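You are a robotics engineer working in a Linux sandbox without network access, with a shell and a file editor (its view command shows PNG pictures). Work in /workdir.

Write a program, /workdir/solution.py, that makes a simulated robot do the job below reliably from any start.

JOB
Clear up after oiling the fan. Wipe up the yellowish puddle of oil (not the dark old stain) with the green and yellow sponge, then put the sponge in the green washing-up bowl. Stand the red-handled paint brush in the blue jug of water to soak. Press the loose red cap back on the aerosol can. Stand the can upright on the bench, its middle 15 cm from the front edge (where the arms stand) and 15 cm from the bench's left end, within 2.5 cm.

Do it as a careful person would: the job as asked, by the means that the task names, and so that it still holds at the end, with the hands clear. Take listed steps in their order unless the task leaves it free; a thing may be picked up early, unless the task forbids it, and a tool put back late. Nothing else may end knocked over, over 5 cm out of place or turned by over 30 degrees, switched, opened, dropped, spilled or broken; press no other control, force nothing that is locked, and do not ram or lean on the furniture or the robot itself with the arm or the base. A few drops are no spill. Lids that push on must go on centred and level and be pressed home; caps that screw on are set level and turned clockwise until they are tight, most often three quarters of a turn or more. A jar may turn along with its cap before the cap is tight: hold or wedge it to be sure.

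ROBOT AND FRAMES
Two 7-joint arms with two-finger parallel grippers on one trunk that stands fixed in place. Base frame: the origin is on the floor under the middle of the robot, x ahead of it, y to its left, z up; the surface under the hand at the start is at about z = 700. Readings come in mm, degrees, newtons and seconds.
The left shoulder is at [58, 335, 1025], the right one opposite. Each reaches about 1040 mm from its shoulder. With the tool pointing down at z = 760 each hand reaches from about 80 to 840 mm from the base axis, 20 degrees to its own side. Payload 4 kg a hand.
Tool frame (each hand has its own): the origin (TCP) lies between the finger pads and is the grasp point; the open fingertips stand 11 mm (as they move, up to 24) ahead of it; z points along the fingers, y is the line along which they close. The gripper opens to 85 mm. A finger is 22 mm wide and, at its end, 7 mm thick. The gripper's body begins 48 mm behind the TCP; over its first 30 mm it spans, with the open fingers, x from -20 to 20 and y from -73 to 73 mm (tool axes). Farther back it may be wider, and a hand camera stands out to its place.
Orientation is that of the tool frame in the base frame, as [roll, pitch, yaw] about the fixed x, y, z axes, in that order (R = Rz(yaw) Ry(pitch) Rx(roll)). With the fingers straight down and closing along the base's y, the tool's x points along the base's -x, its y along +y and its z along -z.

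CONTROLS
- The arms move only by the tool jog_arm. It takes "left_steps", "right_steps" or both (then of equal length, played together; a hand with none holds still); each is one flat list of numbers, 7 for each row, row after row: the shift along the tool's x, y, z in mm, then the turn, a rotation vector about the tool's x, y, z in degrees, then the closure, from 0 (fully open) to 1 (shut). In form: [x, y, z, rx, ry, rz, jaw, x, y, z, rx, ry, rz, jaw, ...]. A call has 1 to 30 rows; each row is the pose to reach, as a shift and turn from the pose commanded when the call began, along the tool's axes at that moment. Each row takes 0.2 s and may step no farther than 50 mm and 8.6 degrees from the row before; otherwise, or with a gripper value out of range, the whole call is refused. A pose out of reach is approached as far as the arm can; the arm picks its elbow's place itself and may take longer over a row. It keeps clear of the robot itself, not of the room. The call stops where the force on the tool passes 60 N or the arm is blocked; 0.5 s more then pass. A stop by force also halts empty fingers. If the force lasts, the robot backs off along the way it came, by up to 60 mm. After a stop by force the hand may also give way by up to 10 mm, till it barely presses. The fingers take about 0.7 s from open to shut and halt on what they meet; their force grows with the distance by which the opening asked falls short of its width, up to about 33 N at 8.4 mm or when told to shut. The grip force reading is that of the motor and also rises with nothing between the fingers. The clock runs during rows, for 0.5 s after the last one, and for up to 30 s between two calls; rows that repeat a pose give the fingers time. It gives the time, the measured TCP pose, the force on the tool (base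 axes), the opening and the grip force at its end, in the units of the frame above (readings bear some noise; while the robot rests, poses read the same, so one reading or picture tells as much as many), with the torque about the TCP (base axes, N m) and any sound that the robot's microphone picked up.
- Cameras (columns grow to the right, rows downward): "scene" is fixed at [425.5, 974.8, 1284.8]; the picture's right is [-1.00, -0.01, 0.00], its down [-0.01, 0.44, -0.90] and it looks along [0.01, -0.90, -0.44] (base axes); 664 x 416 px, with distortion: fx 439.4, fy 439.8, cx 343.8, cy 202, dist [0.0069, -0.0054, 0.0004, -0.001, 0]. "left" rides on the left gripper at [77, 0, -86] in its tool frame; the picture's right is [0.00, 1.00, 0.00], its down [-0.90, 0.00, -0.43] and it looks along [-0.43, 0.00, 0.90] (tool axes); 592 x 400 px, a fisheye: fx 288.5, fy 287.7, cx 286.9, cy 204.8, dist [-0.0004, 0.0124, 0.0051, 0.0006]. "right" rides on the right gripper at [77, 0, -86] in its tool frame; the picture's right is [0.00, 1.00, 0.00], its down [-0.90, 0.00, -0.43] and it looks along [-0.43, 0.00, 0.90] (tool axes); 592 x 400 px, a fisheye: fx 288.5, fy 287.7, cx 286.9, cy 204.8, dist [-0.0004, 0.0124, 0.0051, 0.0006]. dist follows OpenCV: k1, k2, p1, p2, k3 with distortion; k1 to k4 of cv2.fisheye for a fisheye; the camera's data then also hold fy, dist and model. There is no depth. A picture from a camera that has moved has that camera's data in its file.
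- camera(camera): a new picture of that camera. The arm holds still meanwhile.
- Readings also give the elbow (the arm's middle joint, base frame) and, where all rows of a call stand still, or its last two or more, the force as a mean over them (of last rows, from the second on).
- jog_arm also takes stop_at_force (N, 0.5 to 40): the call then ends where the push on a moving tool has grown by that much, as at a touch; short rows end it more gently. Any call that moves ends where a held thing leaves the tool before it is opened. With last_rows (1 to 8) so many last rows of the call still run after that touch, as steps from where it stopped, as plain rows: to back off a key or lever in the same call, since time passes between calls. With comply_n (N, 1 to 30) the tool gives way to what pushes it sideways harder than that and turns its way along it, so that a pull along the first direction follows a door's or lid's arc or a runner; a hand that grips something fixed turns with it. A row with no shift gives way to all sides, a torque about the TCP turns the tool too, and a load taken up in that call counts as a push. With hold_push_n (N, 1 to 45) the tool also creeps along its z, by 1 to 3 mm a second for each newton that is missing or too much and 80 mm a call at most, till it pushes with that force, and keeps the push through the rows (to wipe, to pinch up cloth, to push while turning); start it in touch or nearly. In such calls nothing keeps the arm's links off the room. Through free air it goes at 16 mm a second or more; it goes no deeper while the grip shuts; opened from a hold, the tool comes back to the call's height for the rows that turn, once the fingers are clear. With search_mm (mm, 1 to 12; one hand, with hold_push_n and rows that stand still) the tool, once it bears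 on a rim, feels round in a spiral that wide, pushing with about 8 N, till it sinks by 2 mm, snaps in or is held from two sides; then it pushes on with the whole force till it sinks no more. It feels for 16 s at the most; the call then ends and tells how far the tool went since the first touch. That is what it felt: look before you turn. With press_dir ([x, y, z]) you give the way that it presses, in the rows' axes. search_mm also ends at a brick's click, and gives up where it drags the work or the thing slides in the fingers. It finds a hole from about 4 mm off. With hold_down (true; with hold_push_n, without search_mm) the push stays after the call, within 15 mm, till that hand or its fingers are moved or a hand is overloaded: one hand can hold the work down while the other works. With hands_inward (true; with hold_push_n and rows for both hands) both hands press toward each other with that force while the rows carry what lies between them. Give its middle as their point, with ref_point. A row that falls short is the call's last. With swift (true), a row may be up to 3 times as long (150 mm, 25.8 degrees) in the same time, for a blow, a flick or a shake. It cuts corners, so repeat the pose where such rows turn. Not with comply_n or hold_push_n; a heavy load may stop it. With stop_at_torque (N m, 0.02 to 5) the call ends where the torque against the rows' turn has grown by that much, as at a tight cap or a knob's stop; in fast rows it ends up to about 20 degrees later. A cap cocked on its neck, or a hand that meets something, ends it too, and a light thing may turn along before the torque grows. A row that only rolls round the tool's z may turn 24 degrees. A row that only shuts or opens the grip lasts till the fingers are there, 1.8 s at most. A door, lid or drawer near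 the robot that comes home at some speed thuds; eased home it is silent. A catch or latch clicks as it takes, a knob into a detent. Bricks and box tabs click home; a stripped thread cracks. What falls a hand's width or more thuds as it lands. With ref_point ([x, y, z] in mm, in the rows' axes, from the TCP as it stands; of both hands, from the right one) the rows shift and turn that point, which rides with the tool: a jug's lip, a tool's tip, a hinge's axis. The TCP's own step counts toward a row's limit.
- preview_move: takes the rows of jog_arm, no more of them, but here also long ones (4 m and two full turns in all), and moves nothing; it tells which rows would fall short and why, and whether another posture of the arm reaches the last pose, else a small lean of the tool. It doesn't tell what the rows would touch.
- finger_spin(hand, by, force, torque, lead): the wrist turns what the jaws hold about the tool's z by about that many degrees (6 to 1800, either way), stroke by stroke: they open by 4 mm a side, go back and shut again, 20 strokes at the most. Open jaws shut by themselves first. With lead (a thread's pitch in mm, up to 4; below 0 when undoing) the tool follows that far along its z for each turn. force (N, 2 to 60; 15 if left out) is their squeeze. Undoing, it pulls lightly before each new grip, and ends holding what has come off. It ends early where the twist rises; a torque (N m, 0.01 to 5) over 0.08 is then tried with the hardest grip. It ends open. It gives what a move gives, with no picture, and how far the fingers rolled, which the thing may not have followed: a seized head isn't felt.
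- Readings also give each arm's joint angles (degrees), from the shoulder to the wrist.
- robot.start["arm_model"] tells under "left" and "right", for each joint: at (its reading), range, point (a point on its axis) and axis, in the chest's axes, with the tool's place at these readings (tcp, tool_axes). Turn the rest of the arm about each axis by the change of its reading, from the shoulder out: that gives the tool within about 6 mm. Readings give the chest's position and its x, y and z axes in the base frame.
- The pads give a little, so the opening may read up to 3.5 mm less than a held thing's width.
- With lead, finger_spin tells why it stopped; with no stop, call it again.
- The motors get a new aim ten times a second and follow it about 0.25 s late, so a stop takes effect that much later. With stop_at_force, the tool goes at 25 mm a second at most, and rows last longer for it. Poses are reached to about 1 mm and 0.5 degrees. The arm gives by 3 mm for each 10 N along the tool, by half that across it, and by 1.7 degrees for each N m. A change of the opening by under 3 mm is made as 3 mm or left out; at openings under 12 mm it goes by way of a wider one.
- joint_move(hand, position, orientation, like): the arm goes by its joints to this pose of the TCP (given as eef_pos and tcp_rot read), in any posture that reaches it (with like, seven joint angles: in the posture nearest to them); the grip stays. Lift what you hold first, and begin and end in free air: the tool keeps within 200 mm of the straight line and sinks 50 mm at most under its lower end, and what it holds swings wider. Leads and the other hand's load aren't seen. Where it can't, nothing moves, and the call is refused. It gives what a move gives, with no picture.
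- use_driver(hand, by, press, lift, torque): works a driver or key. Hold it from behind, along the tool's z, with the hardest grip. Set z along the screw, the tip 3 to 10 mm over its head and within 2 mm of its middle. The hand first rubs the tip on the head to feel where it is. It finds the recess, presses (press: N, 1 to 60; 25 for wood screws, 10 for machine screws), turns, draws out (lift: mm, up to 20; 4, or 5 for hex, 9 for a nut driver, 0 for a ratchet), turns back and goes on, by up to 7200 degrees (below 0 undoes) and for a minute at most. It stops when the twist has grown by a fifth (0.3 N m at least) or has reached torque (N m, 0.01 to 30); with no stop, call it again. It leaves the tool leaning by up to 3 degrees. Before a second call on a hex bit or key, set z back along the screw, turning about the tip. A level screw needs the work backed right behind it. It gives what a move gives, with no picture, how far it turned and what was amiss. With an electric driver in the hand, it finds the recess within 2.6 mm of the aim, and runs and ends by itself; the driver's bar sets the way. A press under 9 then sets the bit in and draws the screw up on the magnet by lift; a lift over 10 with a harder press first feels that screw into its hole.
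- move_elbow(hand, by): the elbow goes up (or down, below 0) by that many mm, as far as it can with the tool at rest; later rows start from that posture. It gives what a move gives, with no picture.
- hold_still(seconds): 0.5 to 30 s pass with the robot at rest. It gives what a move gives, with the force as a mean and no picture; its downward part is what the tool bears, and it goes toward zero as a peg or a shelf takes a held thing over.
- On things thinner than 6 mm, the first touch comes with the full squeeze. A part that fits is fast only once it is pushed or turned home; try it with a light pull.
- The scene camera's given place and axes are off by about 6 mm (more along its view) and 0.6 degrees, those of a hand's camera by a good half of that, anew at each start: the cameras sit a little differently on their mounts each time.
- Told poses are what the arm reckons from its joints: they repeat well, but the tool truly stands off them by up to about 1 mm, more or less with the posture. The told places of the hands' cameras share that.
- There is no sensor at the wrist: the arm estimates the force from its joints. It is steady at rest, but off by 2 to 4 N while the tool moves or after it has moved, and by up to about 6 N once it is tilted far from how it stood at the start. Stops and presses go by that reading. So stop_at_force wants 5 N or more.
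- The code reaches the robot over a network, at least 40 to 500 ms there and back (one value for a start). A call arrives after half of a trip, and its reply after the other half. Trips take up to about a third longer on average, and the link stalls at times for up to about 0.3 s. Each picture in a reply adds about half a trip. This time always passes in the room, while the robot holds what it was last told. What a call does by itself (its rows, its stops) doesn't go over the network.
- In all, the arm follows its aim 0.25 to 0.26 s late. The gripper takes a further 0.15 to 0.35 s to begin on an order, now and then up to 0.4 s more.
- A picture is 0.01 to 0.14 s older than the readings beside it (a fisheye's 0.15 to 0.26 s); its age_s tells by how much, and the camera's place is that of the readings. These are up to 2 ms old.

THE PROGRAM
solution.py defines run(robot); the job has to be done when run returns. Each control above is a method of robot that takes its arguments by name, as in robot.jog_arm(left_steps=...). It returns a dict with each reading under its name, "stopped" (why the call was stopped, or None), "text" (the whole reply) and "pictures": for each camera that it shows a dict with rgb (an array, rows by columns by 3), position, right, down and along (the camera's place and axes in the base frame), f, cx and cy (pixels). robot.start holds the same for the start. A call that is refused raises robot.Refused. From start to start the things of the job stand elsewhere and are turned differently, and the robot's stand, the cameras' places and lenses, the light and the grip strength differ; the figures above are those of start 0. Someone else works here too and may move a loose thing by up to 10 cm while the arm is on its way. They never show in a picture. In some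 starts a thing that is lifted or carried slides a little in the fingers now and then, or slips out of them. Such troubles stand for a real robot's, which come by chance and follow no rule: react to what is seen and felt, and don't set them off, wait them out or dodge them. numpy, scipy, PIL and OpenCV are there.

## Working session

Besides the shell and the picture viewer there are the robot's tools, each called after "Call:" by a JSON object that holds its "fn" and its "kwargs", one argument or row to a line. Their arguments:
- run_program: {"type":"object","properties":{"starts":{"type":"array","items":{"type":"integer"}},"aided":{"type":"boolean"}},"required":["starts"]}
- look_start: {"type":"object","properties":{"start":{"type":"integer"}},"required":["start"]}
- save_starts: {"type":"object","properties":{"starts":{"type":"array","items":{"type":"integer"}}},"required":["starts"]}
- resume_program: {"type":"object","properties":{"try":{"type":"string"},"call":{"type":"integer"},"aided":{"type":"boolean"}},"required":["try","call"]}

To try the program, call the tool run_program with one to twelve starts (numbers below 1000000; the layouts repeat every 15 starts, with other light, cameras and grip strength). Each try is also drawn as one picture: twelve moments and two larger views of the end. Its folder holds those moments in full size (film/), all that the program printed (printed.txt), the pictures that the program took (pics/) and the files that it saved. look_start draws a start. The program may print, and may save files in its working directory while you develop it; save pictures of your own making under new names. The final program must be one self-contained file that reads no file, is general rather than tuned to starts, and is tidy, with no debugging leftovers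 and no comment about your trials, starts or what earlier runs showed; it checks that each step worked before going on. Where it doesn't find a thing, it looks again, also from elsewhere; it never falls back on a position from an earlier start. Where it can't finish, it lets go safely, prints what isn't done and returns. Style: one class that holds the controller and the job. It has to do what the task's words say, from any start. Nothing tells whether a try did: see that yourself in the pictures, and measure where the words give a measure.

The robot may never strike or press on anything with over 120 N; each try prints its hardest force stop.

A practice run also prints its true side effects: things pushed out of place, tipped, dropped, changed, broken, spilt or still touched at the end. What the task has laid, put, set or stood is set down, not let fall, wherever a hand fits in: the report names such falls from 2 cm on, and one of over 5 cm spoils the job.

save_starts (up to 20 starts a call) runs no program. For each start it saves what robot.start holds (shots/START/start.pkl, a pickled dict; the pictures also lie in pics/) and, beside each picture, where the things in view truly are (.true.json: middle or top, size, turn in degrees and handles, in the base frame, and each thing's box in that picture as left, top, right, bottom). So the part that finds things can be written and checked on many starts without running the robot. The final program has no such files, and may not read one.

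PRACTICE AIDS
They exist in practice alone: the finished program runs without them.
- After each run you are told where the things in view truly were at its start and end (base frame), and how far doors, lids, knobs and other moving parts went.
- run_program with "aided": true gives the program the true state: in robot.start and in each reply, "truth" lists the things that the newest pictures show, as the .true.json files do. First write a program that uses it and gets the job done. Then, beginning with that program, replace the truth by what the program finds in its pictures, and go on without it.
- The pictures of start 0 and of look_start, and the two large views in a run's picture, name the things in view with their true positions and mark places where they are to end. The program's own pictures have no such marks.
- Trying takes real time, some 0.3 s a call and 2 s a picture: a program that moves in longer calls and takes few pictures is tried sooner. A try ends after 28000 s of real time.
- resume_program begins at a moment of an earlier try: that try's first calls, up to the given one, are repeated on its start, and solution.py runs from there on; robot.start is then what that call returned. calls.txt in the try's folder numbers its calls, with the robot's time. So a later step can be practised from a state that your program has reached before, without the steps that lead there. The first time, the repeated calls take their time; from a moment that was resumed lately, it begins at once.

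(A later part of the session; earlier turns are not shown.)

```bash
cd /workdir; ls; ls dev; wc -l solution.py dev/p*.py
```

```text
dev
dev_006
pics
runs
shots
solution.py
start0
bij.py
build.sh
clut.py
ed.py
geo.py
ld.py
lg.sh
m1.png
m2.png
m3.png
mock0.py
mont.py
oil.py
oilv.py
old_p0.py
old_p1.py
old_p2.py
p0_head.py
p1_vision.py
p2_motion.py
p3_job.py
pv.py
t1.py
t2.py
t3.py
t4.py
t5.py
tab.py
tail.py
test_find.py
truth.py
x1.py
x2.py
  1442 solution.py
   184 dev/p0_head.py
   378 dev/p1_vision.py
   276 dev/p2_motion.py
   518 dev/p3_job.py
    17 dev/pv.py
  2815 total
```

```bash
cd /workdir; cat dev/p0_head.py
```

```text
"""Clear the bench after oiling the fan.

Lengths are in mm and angles in degrees, in the robot's base frame.
A hand's pose is [x, y, z, heading, lean_x, lean_y]: the heading is the side on
which its camera sits, the lean is the way in which its fingers tilt from
straight down. A thing's frame is a 4 x 4 matrix at the middle of its foot.
"""
import itertools
from types import SimpleNamespace

import cv2
import numpy as np
from scipy.optimize import least_squares, minimize
from scipy.spatial.transform import Rotation

HANDS = ("left", "right")
SIDE = {"left": 1, "right": -1}
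BENCH_Z = 700.0
WORK_AREA = (150.0, 1060.0, -700.0, 560.0)  # x from, x to, y from, y to
PLAN_STEP = 2.0
FULL_OPENING = 85.0
CAN_HEIGHT = 162.0
CAP_HEIGHT = 46.0
CAPPED_HEIGHT = 176.0
JUG_HEIGHT = 145.0
BOWL_FLOOR = 7.0
EDGE_DISTANCE = 150.0
OVERHEAD_Z = 910.0  # the fingers clear every thing from here up
SWING_Z = 1060.0  # from here up an arm may swing by its joints
CAN_LIFT = 12.0

# Words by which the robot tells that a guarded move touched, or that the grip gave.
TOUCHED = "as much as was asked"
SHIFTED = "left the tool"

# Places from which the hand cameras look over the bench: x, y, z, heading.
TOURS = {"left": [(330, 280, 1170, -130), (520, -40, 1020, -70), (680, 60, 1180, 0)],
         "right": [(400, -330, 1170, 120), (520, -200, 1000, 60), (700, -170, 1150, 0)]}

# Each thing is a few upright rounded boxes: colour, middle along the thing,
# half length, half width, corner radius, bottom, top, inset at the bottom.
SHAPES = {
    "sponge": [("sponge", 0, 45, 30, 7, 0, 32, 0)],
    "bowl": [("teal", 0, 168, 148, 78, 0, 140, 28), ("teal", 0, 180, 160, 90, 135, 150, 0)],
    "brush": [("red", -80, 30, 14, 13, 3, 13, 0), ("red", -35, 22, 10.5, 2, 3, 13, 0),
              ("red", -8, 10, 16, 5, 3, 13, 0), ("red", 8, 8, 22, 3, 3, 13, 0),
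              (None, 35, 20, 25, 2, 0, 17, 0), ("dark", 82, 28, 25, 2, 1, 16, 0)],
    "jug": [("blue", 0, 58, 58, 58, 0, JUG_HEIGHT, 11), ("blue", 75, 19, 9, 3, 122, 138, 0),
            ("blue", 87, 7, 9, 5, 40, 130, 0), ("blue", -58, 22, 18, 18, 110, JUG_HEIGHT, 14)],
    "cap": [("red", 0, 33, 33, 33, 0, CAP_HEIGHT - 4, 0), ("red", 0, 30, 30, 30, 0, CAP_HEIGHT, 0)],
    "can": [(None, 0, 33, 33, 33, 0, CAN_HEIGHT, 0)],
    "capped can": [(None, 0, 33, 33, 33, 0, CAPPED_HEIGHT, 0),
                   ("red", 0, 33, 33, 33, CAPPED_HEIGHT - CAP_HEIGHT, CAPPED_HEIGHT - 4, 0),
                   ("red", 0, 30, 30, 30, CAPPED_HEIGHT - CAP_HEIGHT, CAPPED_HEIGHT, 0)],
}
ROUND = ("jug", "cap", "can", "capped can")

# The opening before the grip, the width held and the opening asked.
GRIPS = {"sponge": (85, 48, 43), "brush": (60, 26, 0), "cap": (85, 66, 59), "capped can": (85, 66, 59)}

# Ways to take a thing: the fingertips' height, turns that are equally good, then places along
# it, skews, pitches and rolls, the best first. Fine grips suit its use, rough ones only move it.
ANY_TURN = range(0, 360, 15)
FINE = {"sponge": (12, (0, 180), (0, -10), (0,), (20, 14, 27), (0,)),
        "brush": (2, (180,), (-75,), (0,), (-15, -8, 0, 8, 15), (0,)),
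        "cap": (14, ANY_TURN, (0,), (0,), (0,), (0,)),
        "capped can": (140, ANY_TURN, (0,), (0,), (0,), (0,))}
ROUGH = {"sponge": (2, (0, 180), (0, -22, 22, -38, 38), (0, -12, 12, -24, 24),
                    (10, -10, -25, 25, 35, 45, 54), (0, -7, 7, -14, 14)),
         "brush": (2, (0, 180), (-40, -75), (0, -20, 20), (0, -15, 15, -30, 30, 42), (0, -8, 8)),
         "cap": (8, ANY_TURN, (0,), (0,), (0, 12, 24, 36), (0,)),
         "capped can": (136, ANY_TURN, (0,), (0,), (0, 12, 24), (0,))}


class BenchClearer:
    """The robot's controller, its perception and the job."""

    def __init__(self, robot):
        self.robot = robot
        self.state = robot.start
        self.opening = {hand: FULL_OPENING for hand in HANDS}
        self.mount = {hand: np.zeros(6) for hand in HANDS}
        self.white = {hand: self.bench_colour(robot.start["pictures"][hand]) for hand in HANDS}
        self.things = {}  # name: frame
        self.last_seen = {}  # name: place, of things that were lost from sight
        self.settled = set()
        self.load = {hand: None for hand in HANDS}  # name and frame in the tool's frame
        self.active = "right"
        self.snapped = False
        self.corner = self.oil = self.bare_room = self.clutter_room = None

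    # ------------------------------------------------------------- geometry

    @staticmethod
    def frame(x, y, yaw=0.0, z=BENCH_Z):
        frame = np.eye(4)
        cos, sin = np.cos(np.radians(yaw)), np.sin(np.radians(yaw))
        frame[:2, :2] = [[cos, -sin], [sin, cos]]
        frame[:3, 3] = x, y, z
        return frame

    @staticmethod
    def turn(axis, angle):
        frame = np.eye(4)
        frame[:3, :3] = Rotation.from_euler(axis, angle, degrees=True).as_matrix()
        return frame

    @staticmethod
    def shift(x=0.0, y=0.0, z=0.0):
        frame = np.eye(4)
        frame[:3, 3] = x, y, z
        return frame

    @staticmethod
    def yaw_of(frame):
        return np.degrees(np.arctan2(frame[1, 0], frame[0, 0]))

    @staticmethod
    def way(angle):
        return np.array([np.cos(np.radians(angle)), np.sin(np.radians(angle))])

    @staticmethod
    def carry(frame, points):
        return points @ frame[:3, :3].T + frame[:3, 3]

    def tool_frame(self, pose):
        frame = self.frame(pose[0], pose[1], pose[3], pose[2])
        swing = Rotation.from_rotvec([pose[5], -pose[4], 0], degrees=True).as_matrix()
        frame[:3, :3] = swing @ frame[:3, :3] @ np.diag([1.0, -1.0, -1.0])
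        return frame

    def pose_of(self, frame, near):
        """The pose of a tool frame, with its heading within half a turn of near."""
        along = frame[:3, 2]
        across = np.hypot(along[0], along[1]) + 1e-12
        lean = along[:2] / across * np.degrees(np.arctan2(across, -along[2]))
        upright = Rotation.from_rotvec([-lean[1], lean[0], 0], degrees=True).as_matrix()
        heading = self.yaw_of(upright @ frame[:3, :3])
        return np.array([*frame[:3, 3], (heading - near + 180) % 360 - 180 + near, *lean])

    @staticmethod
    def outline(part, levels=2):
        """Points round a part of a thing, in the thing's frame."""
        _, middle, length, width, radius, bottom, top, inset = part
        angles = np.radians(np.arange(5, 360, 10) if radius > 15 else np.arange(15, 360, 30))
        ring = np.stack([np.cos(angles), np.sin(angles)], 1)
        corners = np.sign(ring) * [length - radius, width - radius] + [middle, 0]
        return np.vstack([
            np.column_stack([corners + ring * (radius - inset * (1 - share)),
                             np.full(len(ring), bottom + share * (top - bottom))])
            for share in np.linspace(0, 1, levels)])

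    def surface(self, name, levels=2):
        return np.vstack([self.outline(part, levels) for part in SHAPES[name]])

    def on_bench(self, place, margin=0.0):
        """Whether a place lies this far inside the bench's front edge and left end."""
        return ((place - self.corner[:2, 3]) @ self.corner[:2, :2] * [1, -1]).min(-1) > margin

    @staticmethod
    def places_of(plan):
        """The place of each cell of a plan of the work area."""
        return np.moveaxis(np.indices(plan.shape), 0, -1) * PLAN_STEP + WORK_AREA[::2]

    @staticmethod
    def read_plan(plan, points):
        cells = np.clip((points[:, :2] - WORK_AREA[::2]) / PLAN_STEP, 0, np.subtract(plan.shape, 1))
        return plan[tuple(np.round(cells).astype(int).T)]

    @staticmethod
    def tip_ahead(opening):
        """How far the fingertips stand ahead of the TCP."""
        return 57 * np.sqrt(1 - (opening / 114 - 0.087) ** 2) - 31.9

    def gripper_blocks(self, opening):
        """The corners of the convex pieces of the fingers and the palm, in the tool frame."""
        tip, half = self.tip_ahead(opening), opening / 2
        cuts = [(tip, 11, half, half + 8), (tip - 38, 11, half, half + 12),
                (tip - 50, 19, half - 3, half + 31), (-80, 20, 0, 70)]
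        blocks = [[[x * cut[1], side * y, cut[0]] for cut in pair for x in (1, -1) for y in cut[2:]]
                  for side in (1, -1) for pair in zip(cuts, cuts[1:])]
        blocks.append([[x, y, z] for x in (-38, 38) for y in (-30, 30) for z in (-66, -90)])
        return np.array(blocks, float)
```

```bash
cd /workdir; cat dev/p1_vision.py
```

```text
    # -------------------------------------------------------------- pictures

    def aim_view(self, picture, mount):
        """A picture's camera, with the error of its mount taken out."""
        told = np.array([picture["right"], picture["down"], picture["along"]], float)
        axes = Rotation.from_rotvec(mount[3:], degrees=True).as_matrix() @ told
        return SimpleNamespace(
            picture=picture, position=picture["position"] + mount[:3] @ told, axes=axes,
            focal=np.array([picture["f"], picture["fy"]]),
            centre=np.array([picture["cx"], picture["cy"]]), dist=np.array(picture["dist"]))

    @staticmethod
    def project(view, points):
        local = (points - view.position) @ view.axes.T
        across = np.hypot(local[..., 0], local[..., 1]) + 1e-9
        angle = np.minimum(np.arctan2(across, local[..., 2]), 1.7)
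        radius = angle * np.polyval([*view.dist[::-1], 1.0], angle ** 2)
        return view.centre + view.focal * local[..., :2] * (radius / across)[..., None]

    @staticmethod
    def cast(view, pixels, z):
        """Where the rays through these pixels meet the height z."""
        flat = (pixels - view.centre) / view.focal
        radius = np.hypot(flat[..., 0], flat[..., 1]) + 1e-9
        angle = radius
        for _ in range(6):
            angle = radius / np.polyval([*view.dist[::-1], 1.0], angle ** 2)
        rays = np.concatenate([flat * (np.sin(angle) / radius)[..., None],
                               np.cos(angle)[..., None]], -1) @ view.axes
        reach = (z - view.position[2]) / np.minimum(rays[..., 2], -1e-3)
        return view.position + rays * reach[..., None]

    def from_above(self, view, image, area, step, z=BENCH_Z):
        """An image redrawn as a plan of the height z: rows run along x, columns along y."""
        x, y = np.meshgrid(np.arange(area[0], area[1], step), np.arange(area[2], area[3], step),
                           indexing="ij")
        pixels = self.project(view, np.dstack([x, y, np.full(x.shape, z)])).astype(np.float32)
        return cv2.remap(image, pixels[..., 0], pixels[..., 1], cv2.INTER_LINEAR)

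    def bench_colour(self, picture):
        """The colour of the pale surface under the hands, which serves as white."""
        view = self.aim_view(picture, np.zeros(6))
        x, y = view.position[:2]
        plan = self.from_above(view, picture["rgb"], (x - 60, x + 160, y - 200, y + 200), 4)
        pixels = plan.reshape(-1, 3).astype(np.float32)
        low, high = np.percentile(pixels.sum(1), [60, 90])
        return np.median(pixels[(pixels.sum(1) >= low) & (pixels.sum(1) <= high)], 0)

    def make_view(self, hand, picture, tool, opening):
        """A picture with its colour maps and a mask of what the gripper leaves free."""
        view = self.aim_view(picture, self.mount[hand])
        view.hand, view.tool, view.opening = hand, tool, opening
        view.rgb = cv2.GaussianBlur(picture["rgb"].astype(np.float32), (0, 0), 0.8) / self.white[hand]
        hue, saturation, value = cv2.split(cv2.cvtColor(view.rgb, cv2.COLOR_RGB2HSV))
        view.grey = view.rgb.mean(2)

        def tint(middle, width, least):
            near = np.clip((width - np.abs((hue - middle + 180) % 360 - 180)) / 6 + 0.5, 0, 1)
            strong = np.clip((saturation - least) / (0.6 * least) + 0.5, 0, 1)
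            return near * strong * np.clip((value - 0.08) / 0.08, 0, 1)

        view.maps = {
            "red": tint(358, 16, 0.3) * np.clip((value * saturation - 0.09) / 0.05, 0, 1),
            "sponge": np.maximum(tint(115, 40, 0.2), tint(58, 20, 0.42)),
            "teal": tint(172, 15, 0.2), "blue": tint(214, 20, 0.16),
            "dark": np.clip((0.42 - value) / 0.14 + 0.5, 0, 1)}
        rows, columns = np.indices(hue.shape)
        free = np.hypot(columns - view.centre[0], rows - view.centre[1]) < 1.08 * view.focal[0]
        free = free.astype(np.uint8)
        for block in self.gripper_blocks(opening):
            corners = self.project(view, self.carry(tool, block)).astype(np.int32)
            cv2.fillConvexPoly(free, cv2.convexHull(corners), 0)
        view.free = cv2.erode(free, np.ones((9, 9), np.uint8)).astype(np.float32)
        return view

    def look(self, hand):
        """Take a picture. What the hand holds is measured in it and then masked out."""
        picture = self.robot.camera(camera=hand)["pictures"][hand]
        view = self.make_view(hand, picture, self.tool(hand), self.state[hand + "_opening"])
        if self.load[hand]:
            self.measure_hold(view)
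            name, hold = self.load[hand]
            self.blank_out(view, view.free, name, view.tool @ hold)
        return view

    def blank_out(self, view, image, name, frame):
        """Clear an image where the view shows this thing, and a little round it."""
        for _, box, shape in self.silhouettes(view, {None: [self.outline(part) for part in SHAPES[name]]}, frame):
            image[box] *= cv2.dilate(shape, np.ones((13, 13))) == 0

    def measure_hold(self, view):
        """Note how the load lies in the fingers, if it has slid."""
        name, hold = self.load[view.hand]

        def slid(x, z, pitch):
            return view.tool @ self.shift(x, 0, z) @ self.turn("y", pitch) @ hold

        slide = self.fit(name, [view], slid, [0, 0, 0], [4, 0, 4] if name == "brush" else [4, 4, 0])
        old, new = (self.likeness(view, name, slid(*values)) or 0 for values in ([0, 0, 0], slide))
        if (np.abs(slide) > [3, 6, 4]).any() and new > max(old + 0.05, 0.4):
            self.load[view.hand] = name, np.linalg.inv(view.tool) @ slid(*slide)

    def match_bench(self, first, second):
        """Pixels in two views that show the same spots of the bench's grain."""
        step, plans, shared = 1.5, [], 1
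        for view in (first, second):
            plan = self.from_above(view, view.grey, WORK_AREA, step)
            plan = cv2.GaussianBlur(plan, (0, 0), 1.2) / (cv2.GaussianBlur(plan, (0, 0), 10) + 0.05)
            plans.append(np.clip(128 + 400 * (plan - 0.94), 0, 255).astype(np.uint8))
            shared = shared * (self.from_above(view, view.free, WORK_AREA, step) > 0.99)
        shared = cv2.erode(shared.astype(np.uint8), np.ones((21, 21), np.uint8))
        spots = cv2.goodFeaturesToTrack(plans[0], 600, 0.002, 10, mask=shared, blockSize=9)
        if spots is None:
            return np.zeros((0, 2)), np.zeros((0, 2))
        there = cv2.calcOpticalFlowPyrLK(*plans, spots, None, winSize=(25, 25), maxLevel=2)[0]
        back = cv2.calcOpticalFlowPyrLK(*plans[::-1], there, None, winSize=(25, 25), maxLevel=2)[0]
        good = (np.linalg.norm(back - spots, axis=2) < 0.5) & (np.linalg.norm(there - spots, axis=2) < 16)
        pixels = []
        for view, found in ((first, spots[good]), (second, there[good])):
            places = found[:, ::-1] * step + WORK_AREA[::2]
            pixels.append(self.project(view, np.column_stack([places, np.full(len(places), BENCH_Z)])))
        return pixels

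    def calibrate(self, hand, views):
        """Find how a camera sits on its mount, so that all its views agree on the bench."""
        pairs = list(itertools.combinations(range(len(views)), 2))
        if not pairs:
            raise RuntimeError(f"the {hand} hand gets no views of the bench")
        for scales in ((4.0, 1.5), (1.0, 0.5)):
            matches = [self.match_bench(views[i], views[j]) for i, j in pairs]

            def misfit(mount):
                aimed = [self.aim_view(view.picture, mount) for view in views]
                gaps = [self.cast(aimed[i], a, BENCH_Z) - self.cast(aimed[j], b, BENCH_Z)
                        for (i, j), (a, b) in zip(pairs, matches)]
                return np.concatenate([np.vstack(gaps)[:, :2].ravel(), mount / [4, 4, 4, 0.4, 0.4, 0.4]])

            for scale in scales:
                self.mount[hand] = least_squares(misfit, self.mount[hand], loss="cauchy", f_scale=scale).x
            views = [self.make_view(hand, view.picture, view.tool, view.opening) for view in views]
        return views

    # -------------------------------------------------------- finding things

    def silhouettes(self, view, parts, frame):
        """For each colour of a thing: where it lies in the picture and its drawn shape there."""
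        height, width = view.grey.shape
        for colour, outlines in parts.items():
            pixels = [self.project(view, self.carry(frame, points)) for points in outlines]
            left, top = np.maximum(np.vstack(pixels).min(0) - 8, 0).astype(int)
            right, bottom = np.minimum(np.vstack(pixels).max(0) + 9, [width, height]).astype(int)
            if right <= left or bottom <= top:
                continue
            canvas = np.zeros((3 * (bottom - top), 3 * (right - left)), np.uint8)
            for points in pixels:
                corners = np.round(((points - [left, top]) * 3 + 1) * 16).astype(np.int32)
                cv2.fillConvexPoly(canvas, cv2.convexHull(corners), 255, shift=4)
            shape = cv2.resize(canvas, (right - left, bottom - top), interpolation=cv2.INTER_AREA)
            yield colour, np.s_[top:bottom, left:right], shape.astype(np.float32) / 255

    def coloured_parts(self, name):
        parts = {}
        for part in SHAPES[name]:
            if part[0]:
                parts.setdefault(part[0], []).append(self.outline(part))
        return parts

    def overlap(self, views, parts, frame):
        return sum(float((shape * view.free[box] * (view.maps[colour][box] - 0.5)).sum())
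                   for view in views for colour, box, shape in self.silhouettes(view, parts, frame))

    def likeness(self, view, name, frame):
        """How well a view shows the thing there (up to 1); None if it is mostly out of sight."""
        parts = self.coloured_parts(name)
        points = self.carry(frame, np.vstack([p for outlines in parts.values() for p in outlines]))
        if self.in_sight(view, points) < (0.3 if name == "bowl" else 0.45):
            return None
        scores = []
        for colour, box, shape in self.silhouettes(view, parts, frame):
            band = cv2.dilate(shape, np.ones((13, 13))) - cv2.dilate(shape, np.ones((5, 5)))
            inside, outside = shape * view.free[box], band * view.free[box]
            if inside.sum() > 20:
                scores.append((inside * view.maps[colour][box]).sum() / inside.sum()
                              - (outside * view.maps[colour][box]).sum() / (outside.sum() + 1))
        return float(np.mean(scores)) if scores else None

    def sample(self, view, image, points):
        pixels = self.project(view, points).astype(np.float32)[None]
        return cv2.remap(image, pixels[..., 0], pixels[..., 1], cv2.INTER_LINEAR)[0]

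    def in_sight(self, view, points):
        """The share of these points that a view shows."""
        return self.sample(view, view.free, points).mean()

    def fit(self, name, views, frame_for, start, steps):
        """Vary a few numbers until the thing's shape covers its colours in the views."""
        parts = self.coloured_parts(name)
        best = np.array(start, float)
        for share in (1.0, 0.3):
            simplex = np.vstack([best, best + np.diag(steps) * share])
            best = minimize(lambda values: -self.overlap(views, parts, frame_for(*values)), best,
                            method="Nelder-Mead",
                            options={"initial_simplex": simplex, "xatol": 0.1, "fatol": 1.0}).x
        return best

    def guesses(self, name, views):
        """Rough places for a thing, one for each patch of its main colour."""
        colour, outlines = next(iter(self.coloured_parts(name).items()))
        points = np.vstack(outlines)
        z = BENCH_Z + points[:, 2].mean()
        least, places = 0.15 * np.ptp(points[:, 0]) * np.ptp(points[:, 1]), []
        for view in views:
            plan = self.from_above(view, view.maps[colour] * view.free, WORK_AREA, 3, z) > 0.5
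            plan = cv2.morphologyEx(plan.astype(np.uint8), cv2.MORPH_OPEN, np.ones((3, 3)))
            _, _, stats, middles = cv2.connectedComponentsWithStats(plan)
            for area, middle in zip(9 * stats[1:, 4], 3 * middles[1:, ::-1] + WORK_AREA[::2]):
                if area > least and self.on_bench(middle) and all(np.hypot(*(middle - p)) > 25 for p in places):
                    places.append(middle)
        return places, points[:, 0].mean()

    def spot(self, name, views):
        """The frame of a thing as the views show it, or None. The sponge may stand on its edge."""
        if name == "can":
            return self.spot_can(views)
        parts = self.coloured_parts(name)
        places, offset = self.guesses(name, views)
        yaws = {"cap": [0], "capped can": [0], "brush": ANY_TURN, "jug": ANY_TURN}.get(name, range(0, 180, 15))
        rests = [(np.eye(4), 0)] + [(self.shift(0, 16, 30) @ self.turn("x", 90), 0.04)] * (name == "sponge")
        best, best_score = None, 0.45
        for place, (rest, doubt) in itertools.product(places, rests):
            def lying(x, y, yaw):
                return self.frame(x, y, yaw) @ rest

            values = [*place, 0]
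            for back in (offset, 0):
                tries = [[*(values[:2] - back * self.way(yaw)), yaw] for yaw in yaws] + [values]
                values = max(tries, key=lambda v: self.overlap(views, parts, lying(*v)))
                if self.overlap(views, parts, lying(*values)) > 0 or back:
                    values = self.fit(name, views, lying, values, [10, 10, 8])
            scores = [self.likeness(view, name, lying(*values)) for view in views]
            scores = [score - doubt for score in scores if score is not None]
            if scores and (max(scores) + np.mean(scores)) / 2 > best_score and self.on_bench(values[:2], 10):
                best, best_score = lying(*values), (max(scores) + np.mean(scores)) / 2
        self.last_score = best_score
        return best

    @staticmethod
    def ring(inner, outer, step):
        """A filter that takes the mean over a ring."""
        span = np.arange(-int(outer / step) - 1, int(outer / step) + 2) * step
        radius = np.hypot(*np.meshgrid(span, span))
        weights = np.clip(np.minimum(radius - inner, outer - radius) / step + 0.5, 0, 1)
        return (weights / weights.sum()).astype(np.float32)

    def can_scores(self, views):
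        """A plan of how much each place looks like the bare can: a white nozzle over a red foot."""
        step, total, count, foot = PLAN_STEP, 0, 0, 0
        for view in views:
            plan = self.from_above(view, view.grey, WORK_AREA, step, BENCH_Z + CAN_HEIGHT - 4)
            seen = self.from_above(view, view.free, WORK_AREA, step, BENCH_Z + CAN_HEIGHT - 4) > 0.99
            around = cv2.filter2D(plan, -1, self.ring(10, 20, step))
            nozzle = (cv2.filter2D(plan, -1, self.ring(-step, 6, step)) - around) / (around + 0.4)
            total = total + seen * np.clip(cv2.dilate(nozzle, np.ones((3, 3))), -0.1, 0.4)
            count = count + seen
            red = self.from_above(view, view.maps["red"] * view.free, WORK_AREA, step, BENCH_Z + 6)
            foot = np.maximum(foot, cv2.filter2D(red, -1, self.ring(27, 35, step)))
        scores = cv2.GaussianBlur(total / (count + 0.5) + 0.5 * np.minimum(foot, 0.25), (0, 0), 1)
        places = self.places_of(scores)
        scores *= self.on_bench(places, 15)
        for name in {"cap", "jug", "brush", "bowl"} & set(self.things):
            scores[np.linalg.norm(places - self.things[name][:2, 3], axis=2) < 50] = 0
        return places.reshape(-1, 2), scores.ravel()

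    def spot_can(self, views):
        places, scores = self.can_scores(views)
        self.last_score = scores.max()
        return self.frame(*places[scores.argmax()]) if scores.max() > 0.31 else None

    def nozzle_from_above(self, view, frame):
        """The can's exact frame from a view close over its nozzle, or None."""
        step, (x, y) = 0.25, frame[:2, 3]
        area = (x - 32, x + 32, y - 32, y + 32)
        plan = self.from_above(view, view.grey, area, step, BENCH_Z + CAN_HEIGHT - 1)
        score = (cv2.filter2D(plan, -1, self.ring(4.5, 7.3, step))
                 - cv2.filter2D(plan, -1, self.ring(7.7, 10, step)))[48:-48, 48:-48]
        peak = np.array(np.unravel_index(score.argmax(), score.shape)) + 48
        self.last_score = score.max()
        return self.frame(*(peak * step + area[::2])) if score.max() > 0.25 else None

    def oil_plan(self, view, area, step):
        """Plans of the pale top: how yellow it is, how bright, and where oil could be told on it."""
        red, green, blue = cv2.split(cv2.GaussianBlur(self.from_above(view, view.rgb, area, step),
                                                      (0, 0), 2 / step))
        yellow = (green - blue) / (green + 0.02)
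        usable = ((self.from_above(view, view.free, area, step) > 0.99) & (green > 0.45)
                  & (np.abs(red - green) < 0.07 * green) & (yellow < 0.36))
        return SimpleNamespace(yellow=yellow, redder=(red - green) / (green + 0.02), bright=green, usable=usable)

    def spot_puddle(self, views):
        """Points of the largest yellowish patch that has bare top all round it, or None."""
        best = None
        for view in views:
            plan = self.oil_plan(view, WORK_AREA, PLAN_STEP)
            oily = (plan.usable & (plan.yellow > 0.1) & (plan.redder < 0.012)).astype(np.uint8)
            count, labels = cv2.connectedComponents(cv2.morphologyEx(oily, cv2.MORPH_OPEN, np.ones((5, 5))))
            for label in range(1, count):
                patch = (labels == label).astype(np.uint8)
                band = cv2.dilate(patch, np.ones((19, 19))) > cv2.dilate(patch, np.ones((9, 9)))
                points = np.argwhere(patch) * PLAN_STEP + WORK_AREA[::2]
                if (len(points) > 100 and np.ptp(points, axis=0).max() < 220
                        and (plan.usable & (np.abs(plan.yellow) < 0.06))[band].mean() > 0.6
                        and (best is None or len(points) > len(best))):
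                    best = points
        return best

    def oil_left(self, view):
        """Points at or near the puddle that a close view shows oily. Shade is a little yellow, too."""
        low, high = self.oil.min(0) - 45, self.oil.max(0) + 45
        plan = self.oil_plan(view, (low[0], high[0], low[1], high[1]), 1.0)
        away = np.ones(plan.usable.shape, np.uint8)
        away[tuple((self.oil - low).astype(int).T)] = 0
        away = cv2.distanceTransform(away, cv2.DIST_L2, 3)
        if plan.usable[away < 3].mean() < 0.8:
            raise RuntimeError("the place of the puddle is hidden")
        shade = np.maximum(1 - plan.bright / np.percentile(plan.bright[plan.usable], 65), 0)
        yellow = plan.yellow - np.percentile(plan.yellow[plan.usable], 35) - 0.2 * shade
        other = (~plan.usable | ((yellow > 0.02) & (plan.redder > 0.02))).astype(np.uint8)
        other = cv2.dilate(cv2.morphologyEx(other, cv2.MORPH_OPEN, np.ones((5, 5))), np.ones((15, 15)))
        oily = ((yellow > 0.025) & (other == 0) & (away < 20)).astype(np.uint8)
        return np.argwhere(cv2.morphologyEx(oily, cv2.MORPH_OPEN, np.ones((3, 3)))) + low

    def spot_corner(self, views):
        """The frame of the bench's front left corner, or None: the pale top ends there in two steps."""
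        step, area = 2.0, (100.0, 700.0, -200.0, 700.0)
        total, count = 0, 0
        for view in views:
            plan = cv2.GaussianBlur(self.from_above(view, view.rgb, area, step), (0, 0), 1)
            grey = plan.mean(2)
            seen = cv2.erode(self.from_above(view, view.free, area, step), np.ones((7, 7))) > 0.99
            pale = cv2.erode(np.float32((grey > 0.6) & (np.ptp(plan, axis=2) < 0.08 * grey)), np.ones((7, 7)))
            drops = [np.clip(1 - np.roll(grey, 2 * way, axis) / (np.roll(grey, -2 * way, axis) + 0.02), 0, 0.25)
                     * np.roll(pale, -6 * way, axis) for axis, way in ((0, 1), (1, -1))]
            total, count = total + seen * np.array(drops), count + seen
        edges = np.float32(total / (count + 0.3))
        best, best_score = None, 0.07
        for yaw in np.arange(-8, 8.5, 0.5):
            turn = cv2.getRotationMatrix2D((250, 100), yaw, 1)
            front, end = (cv2.warpAffine(edge, turn, edge.shape[::-1]) for edge in edges)
            score = np.sqrt(cv2.blur(front, (160, 1), anchor=(159, 0), borderType=cv2.BORDER_CONSTANT)
                            * cv2.blur(end, (1, 75), anchor=(0, 0), borderType=cv2.BORDER_CONSTANT) + 1e-6)
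            _, score, _, peak = cv2.minMaxLoc(cv2.GaussianBlur(score, (0, 0), 1.5))
            if score > best_score:
                place = (cv2.invertAffineTransform(turn) @ [*peak, 1])[::-1] * step + area[::2]
                best, best_score = self.frame(*place, -yaw), score
        self.last_score = best_score
        return best

    def bare_top(self, views):
        """A plan of how far the clean pale top stretches round each place."""
        plans = [self.oil_plan(view, WORK_AREA, PLAN_STEP) for view in views]
        bare = np.any([plan.usable & (np.abs(plan.yellow) < 0.06) for plan in plans], axis=0)
        bare &= self.on_bench(self.places_of(bare), 10)
        bare = cv2.morphologyEx(bare.astype(np.uint8), cv2.MORPH_CLOSE, np.ones((5, 5)))
        cv2.fillConvexPoly(bare, cv2.convexHull(np.int32((self.oil - WORK_AREA[::2])[:, ::-1] / PLAN_STEP)), 0)
        return PLAN_STEP * cv2.distanceTransform(bare, cv2.DIST_L2, 3)

    def clutter(self, view):
        """A plan of how far each place is from things that are no part of the job: bright, black or wiry."""
        _, saturation, value = cv2.split(cv2.cvtColor(view.rgb, cv2.COLOR_RGB2HSV))
        soft = cv2.GaussianBlur(view.grey, (0, 0), 2.5)
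        wiry = cv2.GaussianBlur(np.abs(view.grey - soft) / (soft + 0.1), (0, 0), 3) > 0.075
        odd = ((saturation > 0.36) | (value < 0.17) | wiry) * cv2.erode(view.free, np.ones((13, 13)))
        for name, frame in self.things.items():
            self.blank_out(view, odd, name, frame)
        odd = cv2.morphologyEx(odd, cv2.MORPH_OPEN, np.ones((5, 5)))
        odd = self.from_above(view, odd, WORK_AREA, PLAN_STEP, BENCH_Z + 15) > 0.5
        odd &= self.on_bench(self.places_of(odd), 25) & (self.bare_room < 8)
        return np.minimum(PLAN_STEP * cv2.distanceTransform(np.uint8(~odd), cv2.DIST_L2, 3), 100)
```

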